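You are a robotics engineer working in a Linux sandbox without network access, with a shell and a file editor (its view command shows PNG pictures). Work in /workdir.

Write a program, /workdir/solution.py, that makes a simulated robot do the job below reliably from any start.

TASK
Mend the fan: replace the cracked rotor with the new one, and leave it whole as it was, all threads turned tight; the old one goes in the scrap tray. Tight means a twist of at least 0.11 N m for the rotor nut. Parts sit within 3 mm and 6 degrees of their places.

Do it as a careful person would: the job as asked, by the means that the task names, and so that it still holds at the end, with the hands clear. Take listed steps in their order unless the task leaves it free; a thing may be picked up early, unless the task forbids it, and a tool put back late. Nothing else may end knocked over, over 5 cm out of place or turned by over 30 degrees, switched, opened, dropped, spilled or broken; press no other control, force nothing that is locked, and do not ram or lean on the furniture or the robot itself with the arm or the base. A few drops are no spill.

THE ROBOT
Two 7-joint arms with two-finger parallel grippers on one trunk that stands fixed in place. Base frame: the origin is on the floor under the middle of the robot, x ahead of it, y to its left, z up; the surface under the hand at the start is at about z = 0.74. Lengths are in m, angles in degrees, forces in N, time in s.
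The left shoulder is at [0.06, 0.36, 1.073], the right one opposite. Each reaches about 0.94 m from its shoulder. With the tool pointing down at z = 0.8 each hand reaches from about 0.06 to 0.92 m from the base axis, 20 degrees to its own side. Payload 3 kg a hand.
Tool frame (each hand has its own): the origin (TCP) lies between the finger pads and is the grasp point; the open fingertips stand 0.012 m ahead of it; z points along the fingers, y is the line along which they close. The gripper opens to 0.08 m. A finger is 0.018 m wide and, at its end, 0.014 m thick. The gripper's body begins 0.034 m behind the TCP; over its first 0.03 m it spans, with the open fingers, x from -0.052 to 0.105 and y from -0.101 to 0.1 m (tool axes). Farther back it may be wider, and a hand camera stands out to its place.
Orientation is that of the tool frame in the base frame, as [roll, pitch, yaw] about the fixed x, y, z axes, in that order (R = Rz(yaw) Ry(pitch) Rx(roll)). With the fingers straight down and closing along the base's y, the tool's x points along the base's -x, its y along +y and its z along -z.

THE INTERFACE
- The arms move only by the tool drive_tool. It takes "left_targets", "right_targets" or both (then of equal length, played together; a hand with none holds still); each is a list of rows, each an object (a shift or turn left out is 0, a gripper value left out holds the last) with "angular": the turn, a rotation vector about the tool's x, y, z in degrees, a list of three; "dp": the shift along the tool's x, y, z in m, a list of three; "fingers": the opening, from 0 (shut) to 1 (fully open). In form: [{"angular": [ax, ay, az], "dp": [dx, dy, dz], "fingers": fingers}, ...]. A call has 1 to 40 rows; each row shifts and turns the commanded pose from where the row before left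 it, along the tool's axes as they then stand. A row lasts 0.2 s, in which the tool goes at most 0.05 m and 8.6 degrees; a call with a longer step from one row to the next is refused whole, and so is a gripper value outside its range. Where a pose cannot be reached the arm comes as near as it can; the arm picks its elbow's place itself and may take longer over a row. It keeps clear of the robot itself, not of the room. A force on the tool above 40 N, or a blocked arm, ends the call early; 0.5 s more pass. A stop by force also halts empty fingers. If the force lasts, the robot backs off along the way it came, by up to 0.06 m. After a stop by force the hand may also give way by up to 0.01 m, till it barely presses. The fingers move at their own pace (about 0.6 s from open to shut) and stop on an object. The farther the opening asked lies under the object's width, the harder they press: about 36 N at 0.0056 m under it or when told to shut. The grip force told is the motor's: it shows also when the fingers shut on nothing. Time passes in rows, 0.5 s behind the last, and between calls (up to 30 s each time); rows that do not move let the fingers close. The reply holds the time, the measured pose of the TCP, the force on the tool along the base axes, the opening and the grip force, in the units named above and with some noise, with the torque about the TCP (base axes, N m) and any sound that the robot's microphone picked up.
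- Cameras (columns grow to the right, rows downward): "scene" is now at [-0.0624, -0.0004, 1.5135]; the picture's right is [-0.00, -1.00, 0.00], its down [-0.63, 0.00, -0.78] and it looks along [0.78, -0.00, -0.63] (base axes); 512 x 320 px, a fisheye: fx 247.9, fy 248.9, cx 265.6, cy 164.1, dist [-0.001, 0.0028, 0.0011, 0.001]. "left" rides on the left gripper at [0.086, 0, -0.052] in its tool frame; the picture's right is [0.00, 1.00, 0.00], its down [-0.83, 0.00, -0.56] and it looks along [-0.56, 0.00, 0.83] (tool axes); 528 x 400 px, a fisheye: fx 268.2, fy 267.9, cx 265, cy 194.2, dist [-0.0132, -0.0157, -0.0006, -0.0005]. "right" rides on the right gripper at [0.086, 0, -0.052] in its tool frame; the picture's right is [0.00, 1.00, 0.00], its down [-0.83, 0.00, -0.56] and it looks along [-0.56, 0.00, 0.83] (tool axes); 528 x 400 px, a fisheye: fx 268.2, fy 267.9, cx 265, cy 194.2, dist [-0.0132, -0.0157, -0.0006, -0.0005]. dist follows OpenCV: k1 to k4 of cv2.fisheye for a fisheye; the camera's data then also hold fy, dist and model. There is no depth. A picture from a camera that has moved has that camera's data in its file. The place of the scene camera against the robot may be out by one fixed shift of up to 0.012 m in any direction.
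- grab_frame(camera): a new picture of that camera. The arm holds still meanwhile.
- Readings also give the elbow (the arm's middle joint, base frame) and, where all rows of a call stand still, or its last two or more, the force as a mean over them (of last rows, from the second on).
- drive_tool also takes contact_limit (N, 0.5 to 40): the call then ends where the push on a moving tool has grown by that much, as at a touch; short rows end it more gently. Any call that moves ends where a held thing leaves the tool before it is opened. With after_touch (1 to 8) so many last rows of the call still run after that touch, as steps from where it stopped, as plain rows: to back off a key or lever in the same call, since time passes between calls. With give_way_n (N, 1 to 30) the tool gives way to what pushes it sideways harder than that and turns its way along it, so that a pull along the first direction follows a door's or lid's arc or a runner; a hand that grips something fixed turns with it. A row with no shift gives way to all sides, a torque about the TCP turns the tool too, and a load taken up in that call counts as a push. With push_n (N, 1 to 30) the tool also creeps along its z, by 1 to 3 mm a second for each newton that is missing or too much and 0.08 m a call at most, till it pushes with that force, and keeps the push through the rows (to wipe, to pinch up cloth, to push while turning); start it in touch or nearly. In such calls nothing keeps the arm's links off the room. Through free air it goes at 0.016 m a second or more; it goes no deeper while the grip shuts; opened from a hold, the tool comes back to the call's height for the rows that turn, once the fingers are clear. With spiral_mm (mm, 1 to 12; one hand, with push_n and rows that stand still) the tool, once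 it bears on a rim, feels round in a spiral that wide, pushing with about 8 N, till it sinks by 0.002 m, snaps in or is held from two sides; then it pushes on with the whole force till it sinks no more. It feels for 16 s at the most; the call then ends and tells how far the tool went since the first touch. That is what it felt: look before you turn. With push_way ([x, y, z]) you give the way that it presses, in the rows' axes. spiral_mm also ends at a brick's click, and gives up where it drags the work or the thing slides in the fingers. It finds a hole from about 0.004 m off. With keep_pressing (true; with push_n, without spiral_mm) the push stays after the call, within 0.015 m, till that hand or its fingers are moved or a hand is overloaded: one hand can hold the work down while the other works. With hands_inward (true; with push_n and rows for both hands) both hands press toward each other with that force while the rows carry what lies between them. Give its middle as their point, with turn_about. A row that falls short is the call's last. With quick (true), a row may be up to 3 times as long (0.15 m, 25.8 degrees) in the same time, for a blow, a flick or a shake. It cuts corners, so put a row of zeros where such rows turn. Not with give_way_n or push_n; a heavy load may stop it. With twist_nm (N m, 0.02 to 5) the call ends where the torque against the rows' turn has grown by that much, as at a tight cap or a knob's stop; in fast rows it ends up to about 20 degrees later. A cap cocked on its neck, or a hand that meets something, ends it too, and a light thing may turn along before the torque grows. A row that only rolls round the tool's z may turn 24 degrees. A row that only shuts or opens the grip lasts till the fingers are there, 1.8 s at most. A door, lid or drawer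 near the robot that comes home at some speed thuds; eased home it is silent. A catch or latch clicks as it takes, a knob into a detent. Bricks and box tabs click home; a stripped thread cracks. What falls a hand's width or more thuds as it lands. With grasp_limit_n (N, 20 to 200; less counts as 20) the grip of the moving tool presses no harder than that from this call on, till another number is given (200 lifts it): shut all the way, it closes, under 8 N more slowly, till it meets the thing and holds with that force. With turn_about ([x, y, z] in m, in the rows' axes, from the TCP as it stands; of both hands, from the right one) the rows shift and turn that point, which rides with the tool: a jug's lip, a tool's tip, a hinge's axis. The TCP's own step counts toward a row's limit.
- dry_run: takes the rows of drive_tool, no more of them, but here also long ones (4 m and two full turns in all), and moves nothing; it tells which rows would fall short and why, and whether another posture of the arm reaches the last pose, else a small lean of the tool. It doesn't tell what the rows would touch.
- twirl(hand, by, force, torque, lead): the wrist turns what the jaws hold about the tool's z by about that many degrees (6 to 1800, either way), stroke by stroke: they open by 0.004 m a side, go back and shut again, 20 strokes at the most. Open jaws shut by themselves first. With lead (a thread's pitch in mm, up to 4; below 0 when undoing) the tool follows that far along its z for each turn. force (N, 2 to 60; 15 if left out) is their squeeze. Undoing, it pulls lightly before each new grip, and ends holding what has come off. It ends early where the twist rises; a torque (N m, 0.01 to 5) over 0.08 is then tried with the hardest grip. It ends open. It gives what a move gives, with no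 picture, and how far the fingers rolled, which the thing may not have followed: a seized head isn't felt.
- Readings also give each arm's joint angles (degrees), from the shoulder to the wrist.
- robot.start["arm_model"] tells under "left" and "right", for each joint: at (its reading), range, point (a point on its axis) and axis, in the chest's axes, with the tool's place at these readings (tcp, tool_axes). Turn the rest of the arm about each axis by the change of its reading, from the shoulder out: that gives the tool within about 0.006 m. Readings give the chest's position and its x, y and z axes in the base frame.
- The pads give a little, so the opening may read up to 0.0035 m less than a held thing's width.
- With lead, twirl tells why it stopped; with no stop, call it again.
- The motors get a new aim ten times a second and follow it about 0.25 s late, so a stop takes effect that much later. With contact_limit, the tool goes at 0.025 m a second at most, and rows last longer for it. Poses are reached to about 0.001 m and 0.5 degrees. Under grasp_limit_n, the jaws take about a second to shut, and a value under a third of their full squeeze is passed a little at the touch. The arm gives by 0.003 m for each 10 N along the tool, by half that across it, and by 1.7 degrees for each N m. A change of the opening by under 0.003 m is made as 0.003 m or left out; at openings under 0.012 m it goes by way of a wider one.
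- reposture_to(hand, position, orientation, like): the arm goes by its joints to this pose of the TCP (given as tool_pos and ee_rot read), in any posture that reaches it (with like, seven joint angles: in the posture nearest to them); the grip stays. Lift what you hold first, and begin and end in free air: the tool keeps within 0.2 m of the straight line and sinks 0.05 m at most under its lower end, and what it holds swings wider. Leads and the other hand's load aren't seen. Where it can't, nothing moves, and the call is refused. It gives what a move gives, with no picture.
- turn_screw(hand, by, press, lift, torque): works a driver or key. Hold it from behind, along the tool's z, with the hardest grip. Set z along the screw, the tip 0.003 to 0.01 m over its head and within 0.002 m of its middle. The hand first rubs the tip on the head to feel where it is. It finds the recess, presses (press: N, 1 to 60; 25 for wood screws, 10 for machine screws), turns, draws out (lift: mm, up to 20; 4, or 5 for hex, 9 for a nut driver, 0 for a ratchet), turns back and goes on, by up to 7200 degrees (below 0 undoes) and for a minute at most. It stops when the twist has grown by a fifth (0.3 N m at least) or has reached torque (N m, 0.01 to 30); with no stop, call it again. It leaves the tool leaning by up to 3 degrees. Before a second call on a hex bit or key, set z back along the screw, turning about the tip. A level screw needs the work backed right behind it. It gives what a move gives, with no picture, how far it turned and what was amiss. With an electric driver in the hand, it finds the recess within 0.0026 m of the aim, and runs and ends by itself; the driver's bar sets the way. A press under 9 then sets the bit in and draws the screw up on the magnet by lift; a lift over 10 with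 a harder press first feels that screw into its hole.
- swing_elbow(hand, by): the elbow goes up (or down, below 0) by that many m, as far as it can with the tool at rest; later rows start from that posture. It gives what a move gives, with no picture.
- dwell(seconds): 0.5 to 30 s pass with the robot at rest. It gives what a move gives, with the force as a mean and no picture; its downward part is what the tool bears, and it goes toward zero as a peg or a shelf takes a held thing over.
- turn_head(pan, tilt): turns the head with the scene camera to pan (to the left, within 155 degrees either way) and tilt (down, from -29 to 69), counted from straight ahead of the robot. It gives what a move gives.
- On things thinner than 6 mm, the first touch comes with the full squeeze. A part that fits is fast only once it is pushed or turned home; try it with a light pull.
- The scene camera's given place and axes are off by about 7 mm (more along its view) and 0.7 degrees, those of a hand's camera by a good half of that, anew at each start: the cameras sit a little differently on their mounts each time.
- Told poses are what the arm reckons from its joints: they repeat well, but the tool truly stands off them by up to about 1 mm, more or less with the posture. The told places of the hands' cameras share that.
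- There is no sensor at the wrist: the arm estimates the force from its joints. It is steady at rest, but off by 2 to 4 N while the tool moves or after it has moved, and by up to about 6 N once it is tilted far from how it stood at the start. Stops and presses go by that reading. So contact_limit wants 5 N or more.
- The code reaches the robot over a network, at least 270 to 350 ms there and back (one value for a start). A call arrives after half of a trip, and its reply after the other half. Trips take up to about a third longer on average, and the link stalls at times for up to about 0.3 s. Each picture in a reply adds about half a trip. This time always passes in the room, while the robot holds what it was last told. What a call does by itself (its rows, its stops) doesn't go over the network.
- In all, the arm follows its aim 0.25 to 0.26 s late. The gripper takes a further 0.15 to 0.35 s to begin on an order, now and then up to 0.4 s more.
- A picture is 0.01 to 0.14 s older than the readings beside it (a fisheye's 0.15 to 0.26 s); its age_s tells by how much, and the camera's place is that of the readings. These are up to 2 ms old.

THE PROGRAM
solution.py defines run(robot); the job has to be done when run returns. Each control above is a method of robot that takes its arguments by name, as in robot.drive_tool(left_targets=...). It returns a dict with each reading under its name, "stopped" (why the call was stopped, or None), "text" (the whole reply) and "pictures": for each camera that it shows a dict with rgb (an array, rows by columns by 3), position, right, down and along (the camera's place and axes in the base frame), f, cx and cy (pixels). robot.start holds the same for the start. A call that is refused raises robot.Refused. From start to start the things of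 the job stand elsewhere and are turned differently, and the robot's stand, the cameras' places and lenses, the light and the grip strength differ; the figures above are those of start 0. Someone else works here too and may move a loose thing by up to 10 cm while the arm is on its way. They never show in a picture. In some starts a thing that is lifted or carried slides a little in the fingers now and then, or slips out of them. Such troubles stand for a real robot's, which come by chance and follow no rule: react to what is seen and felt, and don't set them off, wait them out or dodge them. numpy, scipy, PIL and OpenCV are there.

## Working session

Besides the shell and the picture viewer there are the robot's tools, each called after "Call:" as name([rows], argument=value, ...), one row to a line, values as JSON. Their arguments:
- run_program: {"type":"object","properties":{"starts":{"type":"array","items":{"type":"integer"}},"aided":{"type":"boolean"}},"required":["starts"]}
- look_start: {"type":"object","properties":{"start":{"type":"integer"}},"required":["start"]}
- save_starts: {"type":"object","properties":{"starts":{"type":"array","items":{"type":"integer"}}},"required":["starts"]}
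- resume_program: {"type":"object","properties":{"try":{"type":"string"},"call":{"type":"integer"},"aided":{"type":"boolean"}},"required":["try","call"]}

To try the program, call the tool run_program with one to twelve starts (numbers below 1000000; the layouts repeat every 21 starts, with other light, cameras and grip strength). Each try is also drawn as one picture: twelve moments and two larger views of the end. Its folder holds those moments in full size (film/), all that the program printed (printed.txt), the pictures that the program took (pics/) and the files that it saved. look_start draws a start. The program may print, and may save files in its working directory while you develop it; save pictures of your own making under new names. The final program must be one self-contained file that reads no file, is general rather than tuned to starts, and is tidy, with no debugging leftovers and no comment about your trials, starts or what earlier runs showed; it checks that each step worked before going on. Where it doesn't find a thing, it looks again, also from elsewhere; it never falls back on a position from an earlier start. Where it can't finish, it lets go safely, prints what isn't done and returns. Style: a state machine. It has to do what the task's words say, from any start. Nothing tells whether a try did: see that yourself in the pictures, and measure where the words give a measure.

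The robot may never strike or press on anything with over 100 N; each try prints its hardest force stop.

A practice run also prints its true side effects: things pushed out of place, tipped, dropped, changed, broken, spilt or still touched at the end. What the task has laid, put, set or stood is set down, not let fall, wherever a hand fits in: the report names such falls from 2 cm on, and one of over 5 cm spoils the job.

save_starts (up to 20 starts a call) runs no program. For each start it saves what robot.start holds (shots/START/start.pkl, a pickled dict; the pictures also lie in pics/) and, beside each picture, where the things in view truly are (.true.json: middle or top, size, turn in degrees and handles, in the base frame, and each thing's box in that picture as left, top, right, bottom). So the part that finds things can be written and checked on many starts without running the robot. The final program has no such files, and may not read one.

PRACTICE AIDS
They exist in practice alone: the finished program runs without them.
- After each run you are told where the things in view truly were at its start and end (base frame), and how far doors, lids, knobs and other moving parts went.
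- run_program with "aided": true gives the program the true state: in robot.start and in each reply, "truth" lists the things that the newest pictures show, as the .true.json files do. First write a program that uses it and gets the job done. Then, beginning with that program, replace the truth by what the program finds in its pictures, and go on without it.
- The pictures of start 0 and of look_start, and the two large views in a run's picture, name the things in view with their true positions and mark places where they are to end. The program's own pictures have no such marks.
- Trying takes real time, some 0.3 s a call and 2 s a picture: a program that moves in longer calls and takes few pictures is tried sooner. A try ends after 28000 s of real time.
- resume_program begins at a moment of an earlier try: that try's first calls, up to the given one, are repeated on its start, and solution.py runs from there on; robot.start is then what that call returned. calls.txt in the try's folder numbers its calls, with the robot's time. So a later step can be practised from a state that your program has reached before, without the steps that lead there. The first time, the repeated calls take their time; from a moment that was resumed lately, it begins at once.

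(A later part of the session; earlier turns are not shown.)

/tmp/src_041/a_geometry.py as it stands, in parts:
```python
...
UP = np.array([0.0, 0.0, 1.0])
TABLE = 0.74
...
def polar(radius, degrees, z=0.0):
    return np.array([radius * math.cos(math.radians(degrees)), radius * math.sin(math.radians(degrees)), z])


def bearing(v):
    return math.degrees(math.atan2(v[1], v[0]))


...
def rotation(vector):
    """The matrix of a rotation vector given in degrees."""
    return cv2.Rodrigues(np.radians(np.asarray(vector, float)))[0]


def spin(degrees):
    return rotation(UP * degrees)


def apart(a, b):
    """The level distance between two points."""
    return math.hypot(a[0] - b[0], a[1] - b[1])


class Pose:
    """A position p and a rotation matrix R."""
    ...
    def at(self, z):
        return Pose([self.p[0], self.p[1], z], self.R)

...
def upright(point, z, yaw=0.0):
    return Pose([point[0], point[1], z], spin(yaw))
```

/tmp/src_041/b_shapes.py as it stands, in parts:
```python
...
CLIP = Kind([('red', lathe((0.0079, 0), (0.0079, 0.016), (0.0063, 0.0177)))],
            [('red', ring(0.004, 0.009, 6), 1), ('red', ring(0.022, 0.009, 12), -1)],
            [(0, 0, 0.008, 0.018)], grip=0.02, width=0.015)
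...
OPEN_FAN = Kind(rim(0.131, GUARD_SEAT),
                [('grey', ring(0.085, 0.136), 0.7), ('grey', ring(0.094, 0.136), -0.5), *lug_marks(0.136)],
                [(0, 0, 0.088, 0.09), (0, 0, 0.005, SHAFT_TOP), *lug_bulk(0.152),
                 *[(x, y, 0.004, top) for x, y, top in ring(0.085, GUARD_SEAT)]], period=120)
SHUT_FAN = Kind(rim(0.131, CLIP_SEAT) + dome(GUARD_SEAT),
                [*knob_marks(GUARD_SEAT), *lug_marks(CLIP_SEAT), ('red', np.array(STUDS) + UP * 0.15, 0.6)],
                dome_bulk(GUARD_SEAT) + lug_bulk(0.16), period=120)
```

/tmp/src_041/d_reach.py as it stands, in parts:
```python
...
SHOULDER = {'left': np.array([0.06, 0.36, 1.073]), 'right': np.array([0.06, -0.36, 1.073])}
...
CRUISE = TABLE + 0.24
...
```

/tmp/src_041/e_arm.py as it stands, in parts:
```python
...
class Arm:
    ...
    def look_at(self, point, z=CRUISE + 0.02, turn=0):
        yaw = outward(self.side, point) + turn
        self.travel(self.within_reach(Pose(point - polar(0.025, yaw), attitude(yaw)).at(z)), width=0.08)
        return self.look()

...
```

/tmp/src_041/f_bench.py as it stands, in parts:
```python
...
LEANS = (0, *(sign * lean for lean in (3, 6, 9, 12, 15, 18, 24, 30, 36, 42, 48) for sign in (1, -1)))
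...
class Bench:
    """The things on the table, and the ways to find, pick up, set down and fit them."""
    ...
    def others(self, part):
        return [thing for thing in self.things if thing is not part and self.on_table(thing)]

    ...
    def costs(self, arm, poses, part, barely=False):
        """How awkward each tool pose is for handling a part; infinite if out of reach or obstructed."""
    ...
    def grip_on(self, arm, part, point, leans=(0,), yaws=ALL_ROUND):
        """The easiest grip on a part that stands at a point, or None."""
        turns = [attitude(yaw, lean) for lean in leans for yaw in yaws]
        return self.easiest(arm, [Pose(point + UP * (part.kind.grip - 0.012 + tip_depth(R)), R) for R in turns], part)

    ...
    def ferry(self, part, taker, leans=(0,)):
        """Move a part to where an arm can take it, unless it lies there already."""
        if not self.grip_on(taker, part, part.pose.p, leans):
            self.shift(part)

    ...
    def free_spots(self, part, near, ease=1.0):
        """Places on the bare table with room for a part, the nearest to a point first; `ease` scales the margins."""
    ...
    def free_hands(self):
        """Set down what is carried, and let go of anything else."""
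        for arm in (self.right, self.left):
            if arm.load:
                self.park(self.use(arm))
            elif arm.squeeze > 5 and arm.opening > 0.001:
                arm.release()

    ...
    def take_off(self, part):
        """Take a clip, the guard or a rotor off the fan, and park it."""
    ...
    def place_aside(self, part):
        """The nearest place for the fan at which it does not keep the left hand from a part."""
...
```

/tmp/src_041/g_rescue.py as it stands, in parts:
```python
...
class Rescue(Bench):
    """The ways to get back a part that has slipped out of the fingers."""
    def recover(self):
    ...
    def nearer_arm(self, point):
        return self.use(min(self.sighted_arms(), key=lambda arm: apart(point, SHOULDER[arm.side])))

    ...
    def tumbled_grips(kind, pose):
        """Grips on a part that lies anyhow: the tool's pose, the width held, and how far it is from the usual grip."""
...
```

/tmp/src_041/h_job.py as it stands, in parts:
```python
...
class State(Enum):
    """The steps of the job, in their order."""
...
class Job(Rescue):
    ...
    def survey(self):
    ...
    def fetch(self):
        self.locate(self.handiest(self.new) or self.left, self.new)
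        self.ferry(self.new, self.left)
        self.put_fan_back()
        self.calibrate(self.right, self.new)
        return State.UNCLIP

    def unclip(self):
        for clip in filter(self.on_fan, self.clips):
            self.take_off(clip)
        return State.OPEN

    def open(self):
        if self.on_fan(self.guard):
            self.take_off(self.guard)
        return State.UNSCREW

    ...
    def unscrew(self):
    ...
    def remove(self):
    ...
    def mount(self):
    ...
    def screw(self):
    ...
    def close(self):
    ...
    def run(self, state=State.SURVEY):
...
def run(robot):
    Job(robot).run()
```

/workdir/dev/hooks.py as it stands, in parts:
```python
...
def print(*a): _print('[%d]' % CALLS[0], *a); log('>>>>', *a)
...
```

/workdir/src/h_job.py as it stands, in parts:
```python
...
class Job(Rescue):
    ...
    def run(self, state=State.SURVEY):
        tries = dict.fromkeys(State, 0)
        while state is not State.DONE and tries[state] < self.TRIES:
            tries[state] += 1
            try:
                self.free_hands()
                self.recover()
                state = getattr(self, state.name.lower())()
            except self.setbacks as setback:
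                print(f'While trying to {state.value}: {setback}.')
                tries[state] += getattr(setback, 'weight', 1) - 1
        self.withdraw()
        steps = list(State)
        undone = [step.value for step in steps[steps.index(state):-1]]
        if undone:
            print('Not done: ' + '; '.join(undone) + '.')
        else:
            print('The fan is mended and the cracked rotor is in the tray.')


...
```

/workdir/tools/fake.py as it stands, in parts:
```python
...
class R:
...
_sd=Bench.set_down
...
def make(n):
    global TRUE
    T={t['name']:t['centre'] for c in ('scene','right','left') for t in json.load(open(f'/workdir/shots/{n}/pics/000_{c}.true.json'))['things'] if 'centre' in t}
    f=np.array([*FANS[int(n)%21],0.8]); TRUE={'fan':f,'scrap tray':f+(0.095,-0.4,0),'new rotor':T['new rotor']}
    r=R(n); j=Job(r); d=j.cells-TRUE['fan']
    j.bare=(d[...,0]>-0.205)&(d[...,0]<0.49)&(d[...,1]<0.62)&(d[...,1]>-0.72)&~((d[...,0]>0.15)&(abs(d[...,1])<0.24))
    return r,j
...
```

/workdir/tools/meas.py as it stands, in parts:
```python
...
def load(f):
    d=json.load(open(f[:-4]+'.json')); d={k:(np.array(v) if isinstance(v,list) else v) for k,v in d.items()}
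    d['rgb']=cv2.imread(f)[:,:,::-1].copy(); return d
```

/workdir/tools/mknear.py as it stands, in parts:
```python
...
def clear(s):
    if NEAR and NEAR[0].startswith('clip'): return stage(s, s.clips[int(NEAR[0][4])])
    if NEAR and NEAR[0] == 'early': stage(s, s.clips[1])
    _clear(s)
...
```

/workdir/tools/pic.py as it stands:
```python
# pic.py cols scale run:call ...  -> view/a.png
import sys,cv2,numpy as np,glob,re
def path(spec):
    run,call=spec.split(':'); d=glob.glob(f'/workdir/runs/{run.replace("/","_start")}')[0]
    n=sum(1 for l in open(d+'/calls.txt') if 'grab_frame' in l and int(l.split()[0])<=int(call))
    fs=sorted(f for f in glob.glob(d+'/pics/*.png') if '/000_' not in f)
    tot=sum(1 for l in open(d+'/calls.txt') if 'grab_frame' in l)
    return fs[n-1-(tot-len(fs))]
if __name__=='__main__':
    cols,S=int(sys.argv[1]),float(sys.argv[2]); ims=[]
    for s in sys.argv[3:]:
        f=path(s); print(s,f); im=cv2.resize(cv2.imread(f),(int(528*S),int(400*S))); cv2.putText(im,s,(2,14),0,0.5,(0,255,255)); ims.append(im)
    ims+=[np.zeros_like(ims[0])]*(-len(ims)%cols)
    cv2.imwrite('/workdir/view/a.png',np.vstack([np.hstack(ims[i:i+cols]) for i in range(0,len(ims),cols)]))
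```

```bash
cd /workdir; python3 tools/pic.py 3 0.8 041/168:200 041/168:210 041/168:212 041/168:214 041/168:216 041/168:251 >/dev/null
cat > tools/t19.py <<'E'
import sys; sys.path.insert(0,'/workdir/tools'); sys.argv=sys.argv[:1]
import fake; from fake import *
r,j=make('0')
j.survey(); j.fetch()
j.take_off(j.clips[0]); j.take_off(j.clips[1])
c=j.clips[2]; c.pose=Pose((0.885,0.209,0.748),spin(-118)@rotation([0,90,0]))@Pose((0,0,-0.009)); c.astray=True
print()
def show():
    sp=j.free_spots(j.fan,j.fan.pose.p); print('free',len(sp))
    try: print('aside',j.place_aside(c).p.round(3))
    except Setback as e: print(e)
show(); j.take_off(j.guard); print(); show()
for t in j.things: print(t.name,t.pose.p.round(3))
E
python3 tools/t19.py
```

```text
   r new rotor [-0.11 -0.22] ;dry 22    l clip [0.05 0.44] ;dry 20    l clip [0.03 0.5 ] ;
free 304
aside [0.7  0.11 0.74]
   l guard [-0.07  0.28] ;
free 228
aside [0.7  0.11 0.74]
fan [0.71 0.15 0.74]
scrap tray [ 0.805 -0.25   0.74 ]
guard [0.64 0.43 0.74]
nut [0.71 0.15 0.88]
cracked rotor [0.71  0.15  0.852]
new rotor [ 0.6  -0.07  0.74]
clip [0.889 0.217 0.748]
clip [0.74 0.65 0.74]
clip [0.76 0.59 0.74]
```

View /workdir/view/a.png

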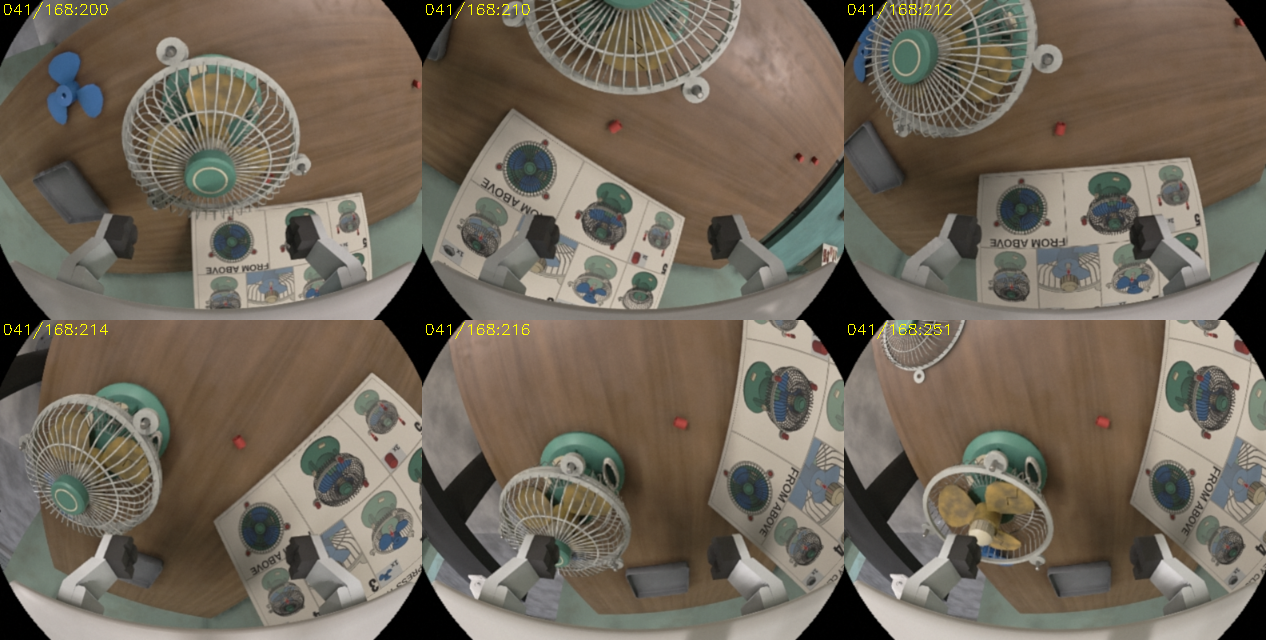

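```bash
cd /workdir; cat tools/t17.py; cat > tools/t19.py <<'E'
import sys; sys.path.insert(0,'/workdir/tools'); sys.argv=sys.argv[:1]
import fake; from fake import *
r,j=make('0')
j.survey(); j.fetch()
j.take_off(j.clips[0]); j.take_off(j.clips[1]); j.take_off(j.guard); print()
c=j.clips[2]; c.astray=True
j.guard.pose=upright((0.638,0.447),TABLE,75)
home=j.fan.pose
for yaw in (-118,62,-28,152):
  c.pose=Pose((0.885,0.209,0.748),spin(yaw)@rotation([0,90,0]))@Pose((0,0,-0.009))
  try: print('aside',j.place_aside(c).p.round(3))
  except Setback as e: print(e)
  for f in (home,home+(0,-0.1,0),home+(0,-1,0)):
    j.fan.pose=f
    print(yaw,[(l,round(j.grip_on(j.left,c,c.pose.at(TABLE).p,[l]).yaw)) for l in LEANS if j.grip_on(j.left,c,c.pose.at(TABLE).p,[l])])
    g=[x[0] for x in j.tumbled_grips(c.kind,c.pose)]; print('   tumbled',np.isfinite(j.costs(j.left,g,c,barely=True)).sum(),np.isfinite(j.costs(j.right,g,c,barely=True)).sum())
  j.fan.pose=home
E
python3 tools/t19.py
```

```text
# Monte Carlo of righting small parts: t17.py layout name seed count
import sys,io,contextlib; sys.path.insert(0,'/workdir/tools')
from fake import *
import fake
np.set_printoptions(suppress=True,precision=2)
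n,name,seed,count=sys.argv[1],sys.argv[2],int(sys.argv[3]),int(sys.argv[4])
rng=np.random.default_rng(seed)
with contextlib.redirect_stdout(io.StringIO()):
    r,j=make(n); st=State.SURVEY
    while st is not (State.OPEN if name=='clip' else State.REMOVE): st=getattr(j,st.name.lower())()
part=j.clips[2] if name=='clip' else j.nut; f=j.fan.pose; K=part.kind
log=[]
def sd(s,arm,tool,tilt=0):
    pose=tool@arm.hold; fake._sd(s,arm,tool,tilt)
    log.append('%s%d@%s'%(arm.side[0],tilt,(pose.p-f.p)[:2]))
    part.pose=lie(pose.p,0 if tilt<=(30 if name=='clip' else 40) else 90 if tilt<135 else 180,bearing(pose.R[:,2]))
def lie(p,tilt,b): return Pose([p[0],p[1],TABLE+{0:0,90:K.radius,180:K.height}[tilt]],spin(b)@rotation([0,tilt,0]))
def mw(s,p): s.place_aside(p); raise Setback('fan aside')
Bench.set_down=sd; Bench.make_way=mw
for i in range(count):
    while True:
        off=np.array([rng.uniform(-0.18,0.2),rng.uniform(-0.15,0.6),0])
        if not(off[0]>0.14 and abs(off[1])<0.25) and all(apart(f.p+off,t.pose.p)>t.kind.radius+0.02 for t in j.others(part)): break
    b,tilt=rng.uniform(-180,180),rng.choice([90,90,90,180]); part.pose=lie(f.p+off,tilt,b); log.clear(); t=time.time(); out=io.StringIO(); r.m=[]
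    try:
        with contextlib.redirect_stdout(out):
            while len(log)<5:
                part.astray=True; j.use(j.left).look_at(f.p); a=j.nearer_arm(part.pose.p); a.look_round(part.pose.p,CRUISE+0.04); j.close_views(a,part)
                if part.pose.tilt<1: break
                j.stand_up(part)
    except Setback as e: log.append(str(e))
    print('OK ' if part.pose.tilt<1 else 'BAD',n,name,off[:2],'r %.2f b %4d t %3d'%(apart(f.p+off,SHOULDER['left']),b,tilt),*log,'cpu %.0f'%(time.time()-t),flush=True); print(out.getvalue(),end='')
   r new rotor [-0.11 -0.22] ;dry 22    l clip [0.05 0.44] ;dry 20    l clip [0.03 0.5 ] ;   l guard [-0.07  0.28] ;
aside [0.7  0.11 0.74]
-118 []
   tumbled 0 0
-118 [(-36, 120), (-42, 135), (-48, 135)]
   tumbled 0 0
-118 [(18, -15), (-18, 165), (24, -15), (-24, 180), (30, 15), (-30, -165), (-36, -150), (-42, -150), (-48, -150)]
   tumbled 12 0
the clip is out of reach
62 []
   tumbled 0 0
62 [(30, -60), (-30, 120), (-36, 120), (-42, 120), (-48, 135)]
   tumbled 0 0
62 [(18, -15), (-18, 165), (24, -15), (-24, -165), (30, 15), (-30, -165), (-36, -150), (-42, -150), (-48, -150)]
   tumbled 12 0
the clip is out of reach
-28 []
   tumbled 0 0
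-28 [(24, -60), (30, -60), (-30, 120), (-36, 120), (-42, 135), (-48, 135)]
   tumbled 0 0
-28 [(15, -15), (-15, 165), (18, -15), (-18, 180), (24, -15), (-24, -165), (30, 15), (-30, -150), (-36, -150), (-42, -150), (-48, -150)]
   tumbled 12 0
the clip is out of reach
152 []
   tumbled 0 0
152 [(-42, 135), (-48, 135)]
   tumbled 0 0
152 [(24, -15), (-24, 165), (30, 0), (-30, -165), (-36, -165), (-42, 135), (-48, -150)]
   tumbled 12 0
```

```bash
cd /workdir; nproc; cat src/a_geometry.py; cat tools/mkdrop.py; cat dev/drop.py | head -80; grep -h "leaflet" -r shots/*/pics/000_*.true.json | head -3 | cut -c1-300
```

```text
2
"""Mend the fan: take off clips, guard and nut, swap the rotor, and put it all back."""
import copy
import itertools
import math
from dataclasses import dataclass
from enum import Enum

import cv2
import numpy as np
from scipy.spatial.distance import cdist
from scipy.spatial.transform import Rotation

# ---------------------------------------------------------------- geometry

UP = np.array([0.0, 0.0, 1.0])
TABLE = 0.74


def unit(v):
    return v / np.maximum(np.linalg.norm(v, axis=-1, keepdims=True), 1e-9)


def polar(radius, degrees, z=0.0):
    return np.array([radius * math.cos(math.radians(degrees)), radius * math.sin(math.radians(degrees)), z])


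def bearing(v):
    return math.degrees(math.atan2(v[1], v[0]))


def wrap(degrees, period=360.0):
    return (degrees + period / 2) % period - period / 2


def rotation(vector):
    """The matrix of a rotation vector given in degrees."""
    return cv2.Rodrigues(np.radians(np.asarray(vector, float)))[0]


def spin(degrees):
    return rotation(UP * degrees)


def apart(a, b):
    """The level distance between two points."""
    return math.hypot(a[0] - b[0], a[1] - b[1])


class Pose:
    """A position p and a rotation matrix R."""

    def __init__(self, p=(0.0, 0.0, 0.0), R=np.eye(3)):
        self.p, self.R = np.array(p, float), R

    def __matmul__(self, other):
        return Pose(self(other.p), self.R @ other.R)

    def __call__(self, points):
        return np.asarray(points) @ self.R.T + self.p

    def __add__(self, shift):
        return Pose(self.p + shift, self.R)

    def inverse(self):
        return Pose(-self.p @ self.R, self.R.T)

    def at(self, z):
        return Pose([self.p[0], self.p[1], z], self.R)

    def nudged(self, step):
        """Shifted by step[:3] and turned about its own origin by step[3:]."""
        return Pose(self.p + step[:3], rotation(step[3:]) @ self.R)

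    @property
    def yaw(self):
        return bearing([self.R[0, 0] + self.R[1, 1], self.R[1, 0] - self.R[0, 1]])

    @property
    def tilt(self):
        return math.degrees(math.acos(np.clip(self.R[2, 2], -1, 1)))


def upright(point, z, yaw=0.0):
    return Pose([point[0], point[1], z], spin(yaw))


# mkdrop.py start:name:in|out:dist:zmin ... -> dev/drop.py
import sys,pickle
T={}
for a in sys.argv[1:]:
    n,name,way,d,z=a.split(':'); s=pickle.load(open(f'/workdir/shots/{n}/start.pkl','rb'))
    T[tuple(s['left_tool_pos'])+tuple(s['right_tool_pos'])]=(name,way,float(d),float(z))
open('/workdir/dev/drop.py','w').write('DROPS = %r\n'%T+'''
_init, _move = Job.__init__, Arm.move
def __init__(s, robot):
    global JOB, DROP
    _init(s, robot); JOB = s
    DROP = DROPS[min(DROPS, key=lambda k: np.linalg.norm(np.array(k) - [*robot.start['left_tool_pos'], *robot.start['right_tool_pos']]))]
def move(s, *targets, width=None, step=0.04, still=0):
    global DROP
    if DROP and s.load and s.load.name.startswith(DROP[0]):
        poses = route(s.side, s.aim, targets, step, roll=s.roll)
        ds = [apart(p.p, JOB.fan.pose.p) for p in poses]
        for i, p in enumerate(poses):
            if len(poses) > 12 and p.p[2] >= DROP[3] and (ds[0] < 0.11 and ds[i] >= DROP[2] if DROP[1] == 'out' else ds[0] > 0.14 and ds[i] <= DROP[2]):
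                print('DROP', DROP); DROP = None
                rows = s.rows(targets, step)[:i + 4]; rows[max(0, i - 1)]['fingers'] = min(1, (s.opening + 0.005) / 0.08)
                s.play(rows[:-30]); s.play(rows[-30:]); s.jaws(0); s.halted()
    return _move(s, *targets, width=width, step=step, still=still)
Job.__init__, Arm.move = __init__, move
''')
DROPS = {(0.4996, 0.2944, 1.1589, 0.5307, -0.1466, 1.0781): ('clip', 'out', 0.14, 0.7), (0.4462, 0.3251, 1.1032, 0.5286, -0.1701, 1.1053): ('clip', 'out', 0.18, 0.7), (0.4561, 0.2722, 1.052, 0.5501, -0.1965, 1.0788): ('clip', 'out', 0.3, 0.7), (0.5424, 0.4406, 1.094, 0.5997, -0.0679, 1.1571): ('clip', 'out', 0.12, 0.7), (0.595, 0.2732, 1.1504, 0.5826, -0.3298, 1.1224): ('clip', 'out', 0.16, 0.7), (0.5618, 0.2856, 1.1252, 0.5104, -0.275, 1.1212): ('clip', 'in', 0.15, 0.7), (0.6172, 0.2755, 1.1489, 0.5658, -0.2356, 1.0802): ('nut', 'out', 0.12, 0.7), (0.536, 0.3799, 1.091, 0.6594, -0.1442, 1.0819): ('nut', 'in', 0.14, 0.7), (0.5744, 0.3132, 1.1188, 0.5728, -0.2182, 1.0922): ('guard', 'out', 0.2, 0.7), (0.493, 0.3874, 1.0713, 0.6678, -0.1926, 1.0725): ('guard', 'out', 0.15, 0.7), (0.4764, 0.2106, 1.0696, 0.5074, -0.2363, 1.0833): ('clip', 'in', 0.2, 0.7), (0.5085, 0.2967, 1.0986, 0.6267, -0.1745, 1.125): ('new', 'in', 0.17, 0.7)}

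_init, _move = Job.__init__, Arm.move
def __init__(s, robot):
    global JOB, DROP
    _init(s, robot); JOB = s
    DROP = DROPS[min(DROPS, key=lambda k: np.linalg.norm(np.array(k) - [*robot.start['left_tool_pos'], *robot.start['right_tool_pos']]))]
def move(s, *targets, width=None, step=0.04, still=0):
    global DROP
    if DROP and s.load and s.load.name.startswith(DROP[0]):
        poses = route(s.side, s.aim, targets, step, roll=s.roll)
        ds = [apart(p.p, JOB.fan.pose.p) for p in poses]
        for i, p in enumerate(poses):
            if len(poses) > 12 and p.p[2] >= DROP[3] and (ds[0] < 0.11 and ds[i] >= DROP[2] if DROP[1] == 'out' else ds[0] > 0.14 and ds[i] <= DROP[2]):
                print('DROP', DROP); DROP = None
                rows = s.rows(targets, step)[:i + 4]; rows[max(0, i - 1)]['fingers'] = min(1, (s.opening + 0.005) / 0.08)
                s.play(rows[:-30]); s.play(rows[-30:]); s.jaws(0); s.halted()
    return _move(s, *targets, width=width, step=step, still=still)
Job.__init__, Arm.move = __init__, move
{"time_s": 0.0, "things": [{"name": "new rotor", "centre": [0.716, -0.057, 0.754], "size": [0.128, 0.136, 0.028], "yaw": -177.0, "tilt": 0, "foot_top_z": [0.74, 0.768], "box": [64, 143, 121, 209]}, {"name": "front fan guard", "centre": [0.699, 0.15, 0.901], "size": [0.195, 0.199, 0.047], "yaw": -90.
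{"time_s": 0.0, "things": [{"name": "new rotor", "centre": [0.716, -0.057, 0.754], "size": [0.128, 0.136, 0.028], "yaw": -177.0, "tilt": 0, "foot_top_z": [0.74, 0.768], "box": [353, 136, 424, 207]}, {"name": "front fan guard", "centre": [0.699, 0.15, 0.901], "size": [0.195, 0.199, 0.047], "yaw": -90
{"time_s": 0.0, "things": [{"name": "new rotor", "centre": [0.716, -0.057, 0.754], "size": [0.128, 0.136, 0.028], "yaw": -177.0, "tilt": 0, "foot_top_z": [0.74, 0.768], "box": [262, 128, 293, 150]}, {"name": "front fan guard", "centre": [0.699, 0.15, 0.901], "size": [0.195, 0.199, 0.047], "yaw": -90
```

```bash
cd /workdir; python3 - <<'E'
import json,glob
seen=set()
for n in range(21):
  for c in ('scene','left','right'):
    try: T=json.load(open(f'shots/{n}/pics/000_{c}.true.json'))['things']
    except Exception: continue
    for t in T:
        if ('leaflet' in t['name'] or 'desk fan' in t['name'] and n==0) and (n,t['name']) not in seen: seen.add((n,t['name'])); print(n,{k:v for k,v in t.items() if k!='box'})
E
grep -h "leaflet" runs/*/*.txt 2>/dev/null | head -3 | cut -c1-200; ls runs/041_start168
```

```text
0 {'name': 'little desk fan', 'centre': [0.699, 0.15, 0.816], 'size': [0.192, 0.197, 0.152], 'yaw': -90.0, 'tilt': 0, 'foot_top_z': [0.74, 0.892]}
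17 {'name': 'fan leaflet', 'centre': [0.933, 0.206, 0.873], 'size': [0.42, 0.193, 0.265], 'yaw': -96.0, 'tilt': 0, 'foot_top_z': [0.74, 1.005]}
   TRUTH [('fan guard', [0.727, 0.089, 0.924], -93.0, 0), (' desk fan', [0.729, 0.09, 0.816], -95.0, 0), ('n leaflet', [1.07, 0.217, 0.873], -103.0, 0)]
   TRUTH [('fan guard', [0.727, 0.089, 0.915], -93.0, 0), (' desk fan', [0.729, 0.09, 0.816], -95.0, 0), ('n leaflet', [1.07, 0.217, 0.873], -103.0, 0)]
   TRUTH [('fan guard', [0.726, 0.087, 0.911], -94.0, 5), ('rotor nut', [0.739, 0.089, 0.891], -91.0, 0), (' desk fan', [0.729, 0.09, 0.816], -95.0, 0), ('n leaflet', [1.07, 0.217, 0.873], -103.0, 0)]
calls.txt
film
film.png
pics
printed.txt
solution.py
```

```bash
cd /workdir; cat > tools/t20.py <<'E'
# Monte Carlo of whole recoveries near the fan: t20.py seed count [only]
import sys,io,contextlib,copy,os; sys.path.insert(0,'/workdir/tools')
from fake import *
import fake
np.set_printoptions(suppress=True,precision=2)
seed,count=int(sys.argv[1]),int(sys.argv[2]); only=[int(x) for x in sys.argv[3:]]
RMAX=float(os.environ.get('RMAX',0.27)); RMIN=float(os.environ.get('RMIN',0.07)); FULL=os.environ.get('FULL')
rng=np.random.default_rng(seed)
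log=[]
def lie(K,p,tilt,b): return Pose([p[0],p[1],TABLE+{0:K.height/2,90:K.radius,180:K.height/2}[tilt]],spin(b)@rotation([0,tilt,0]))@Pose(UP*-K.height/2)
def sd(s,arm,tool,tilt=0):
    part=arm.load; pose=tool@arm.hold; fake._sd(s,arm,tool,tilt)
    log.append('%s:%s%d@%s'%(part.name[:3],arm.side[0],tilt,(pose.p-s.fan_home.pose.p)[:2]))
    if part.kind.small: part.pose=lie(part.kind,pose(UP*part.kind.height/2),0 if tilt<=(30 if part.kind is CLIP else 40) else 90 if tilt<135 else 180,bearing(pose.R[:,2]))
_cf=Bench.carry_fan
def cf(s,place): _cf(s,place); log.append('FAN@%s'%((place.p-s.fan_home.pose.p)[:2]))
def search(s,part): a=s.nearer_arm(part.pose.p); a.look_at(part.pose.p,CRUISE+0.04)
Bench.set_down=sd; Bench.carry_fan=cf; Rescue.search=search
CACHE='/tmp/t20_states.pkl'
try: states=pickle.load(open(CACHE,'rb'))
except Exception:
    states={}
    for n in ('0','1','2','4','5','11','13','15'):
        with contextlib.redirect_stdout(io.StringIO()):
            r,j=make(n)
            def snap(k): states[n,k]=([(t.pose.p,t.pose.R) for t in j.things],[j.things.index(c) for c in j.clips],j.fan.kind is SHUT_FAN)
            j.survey(); j.fetch(); j.take_off(j.clips[0]); snap('c0'); j.unclip(); snap('c2'); j.open(); j.unscrew(); snap('n'); j.remove(); j.mount(); snap('N'); j.screw(); j.close(); snap('C0')
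    pickle.dump(states,open(CACHE,'wb'))
good=tot=0
for i in range(count):
    n=str(rng.choice([0]*7+[1]*2+[2]*4+[4]+[5]*4+[11,13,15])); k=str(rng.choice(['c0','c2','c2','C0','C0','n','N']))
    r,j=make(n); P,order,shut=states[n,k]
    for t,(p,R_) in zip(j.things,P): t.pose=Pose(p,R_)
    j.clips=[j.things[o] for o in order]; j.fan.kind=SHUT_FAN if shut else OPEN_FAN; f=j.fan_home.pose=upright(fake.TRUE['fan'],TABLE); j.left.mount=j.right.mount=Pose()
    j.old.done=apart(j.old.pose.p,j.tray.pose.p)<0.03
    part=j.nut if k in 'nN' else j.clips[int(k[1])]
    while True:
        off=polar(rng.uniform(RMIN,RMAX),rng.uniform(-180,180))
        if -0.19<off[0]<(0.2 if abs(off[1])<0.25 else 0.3) and off[1]<0.6 and all(apart(f.p+off,t.pose.p)>t.kind.radius+0.02 for t in j.others(part) if t is not j.fan): break
    b,tilt=rng.uniform(-180,180),rng.choice([90,90,90,90,180,0]); part.pose=lie(part.kind,f.p+off,tilt,b); part.astray=True; log.clear(); t=time.time(); out=io.StringIO(); r.m=[]
    if only and i not in only: continue
    with contextlib.redirect_stdout(out):
        for _ in range(4):
            try:
                j.free_hands(); j.recover(); j.ferry(part,j.left); ok=True; break
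            except Setback as e:
                ok=False
                if log and log[-1]==str(e)[:25]: break
                log.append(str(e)[:25])
        if ok and FULL:
            j.run({'c':State.UNCLIP,'n':State.UNSCREW,'N':State.SCREW,'C':State.CLIP}[k[0]]); ok='is mended' in out.getvalue() and apart(j.fan.pose.p,f.p)<0.025
    good+=ok; tot+=1
    txt=[l for l in out.getvalue().split('\n') if 'unreach' in l or 'While' in l]
    if not ok or only or txt: print('OK ' if ok else 'BAD',i,n,k,off[:2],'r %.2f b %4d t %3d'%(apart(f.p+off,SHOULDER['left']),b,tilt),*log,'cpu %.0f'%(time.time()-t),*[x[:150] for x in txt[:2]],flush=True)
print(good,'of',tot)
E
export OMP_NUM_THREADS=1 OPENBLAS_NUM_THREADS=1; time timeout 550 python3 tools/t20.py 1 40
```

```text
OK  0 2 C0 [-0.16 -0.2 ] r 0.67 b  161 t  90 cli:r20@[-0.09 -0.13] cpu 1    unreachable right (0.7, array([ 0.58, -0.07,  1.01]), 0.439, 18.644, 9.423, 84.399) ['sd', 'set_down', 'carry', 'follow', 'move']
BAD 1 0 N [ 0.2  -0.13] r 0.91 b   17 t  90 the nut is out of reach cpu 15
BAD 4 0 n [ 0.13 -0.01] r 0.81 b  173 t 180 the nut is out of reach cpu 13
BAD 5 15 c0 [-0.1   0.02] r 0.62 b    5 t 180 cli:l0@[-0.02  0.45] cli:l0@[0.   0.39] gua:l0@[-0.08  0.27] the clip is out of reach cpu 15
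BAD 7 13 c2 [ 0.17 -0.04] r 0.88 b -157 t  90 the clip is out of reach cpu 10
BAD 10 5 n [-0.04  0.1 ] r 0.62 b -111 t  90 the nut is out of reach cpu 6
BAD 12 2 c2 [0.04 0.06] r 0.72 b   79 t  90 gua:l0@[-0.07  0.29] the clip is out of reach cpu 9
BAD 14 15 N [ 0.1  -0.01] r 0.82 b  142 t 180 new:l0@[-0.12 -0.21] the nut is out of reach cpu 9
BAD 19 1 C0 [ 0.14 -0.13] r 0.93 b   81 t  90 the clip is out of reach cpu 10
BAD 24 5 n [ 0.14 -0.05] r 0.81 b  -47 t  90 the nut is out of reach cpu 7
BAD 28 2 c0 [0.1 0. ] r 0.79 b  102 t   0 cli:l0@[0.07 0.43] cli:l0@[0.05 0.49] gua:l0@[-0.07  0.29] the clip is out of reach cpu 21
OK  29 0 N [-0.1  -0.14] r 0.65 b  167 t 180 nut:l100@[-0.01  0.42] nut:l30@[0.07 0.32] cpu 5    unreachable left (5.8, array([0.65, 0.24, 1.03]), 0.418, 8.4, 21.215, 76.787) ['sd', 'set_down', 'carry', 'follow', 'move']    unreachable left (5.4, array([0.65, 0.26, 1.03]), 0.417, 9.198, 38.792, 74.781) ['sd', 'set_down', 'carry', 'follow', 'move']
OK  31 5 C0 [-0.02 -0.15] r 0.70 b  122 t  90 cli:r90@[-0.09 -0.19] cli:l20@[0.03 0.45] cpu 4    unreachable left (4.2, array([0.66, 0.23, 1.01]), 0.451, 21.121, 40.268, 119.154) ['sd', 'set_down', 'carry', 'follow', 'move']    unreachable left (6.4, array([0.69, 0.39, 1.01]), 0.442, 7.249, 3.629, 108.631) ['sd', 'set_down', 'carry', 'follow', 'move']
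BAD 32 2 c2 [0.19 0.19] r 0.84 b   69 t  90 the clip is out of reach cpu 0
BAD 37 0 C0 [ 0.02 -0.07] r 0.73 b  179 t   0 gua:l0@[-0.07  0.28] the clip is out of reach cpu 14
BAD 38 1 c2 [0.19 0.15] r 0.90 b  110 t 180 the clip is out of reach cpu 11
27 of 40
real	5m33.162s
user	5m23.080s
sys	0m9.932s
```

```bash
cd /workdir; python3 - <<'E'
import sys,json,cv2,numpy as np
sys.path.insert(0,'/workdir'); sys.path.insert(0,'tools')
from pic import path
ims=[]
for c in (214,216,251):
    f=path(f'041/168:{c}'); J=json.load(open(f[:-4]+'.json')); im=cv2.imread(f)
    if c==214: print(J.keys())
    R=np.array([J['right'],J['down'],J['along']]); p=np.array(J['position']); K=np.array([[J['f'],0,J['cx']],[0,J['fy'],J['cy']],[0,0,1]])
    im=cv2.resize(im,None,fx=3,fy=3,interpolation=cv2.INTER_CUBIC)
    for r,z,col in ((0.06,0.745,(0,0,255)),(0.07,0.745,(255,0,0))):
        a=np.linspace(0,6.283,60); P=np.stack([0.71+r*np.cos(a),0.151+r*np.sin(a),0*a+z],1)
        uv=cv2.fisheye.projectPoints(((P-p)@R.T)[:,None],np.zeros(3),np.zeros(3),K,np.array(J['dist']))[0][:,0]*3+1
        for u in uv: cv2.circle(im,tuple(int(x) for x in u),1,col,-1)
    m=uv.mean(0).astype(int); im=cv2.copyMakeBorder(im,300,300,300,300,0); ims.append(im[m[1]+60:m[1]+540,m[0]+60:m[0]+540])
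cv2.imwrite('view/a.png',np.hstack(ims))
E
```

```text
dict_keys(['position', 'right', 'down', 'along', 'f', 'cx', 'cy', 'fy', 'dist', 'model', 'age_s'])
```

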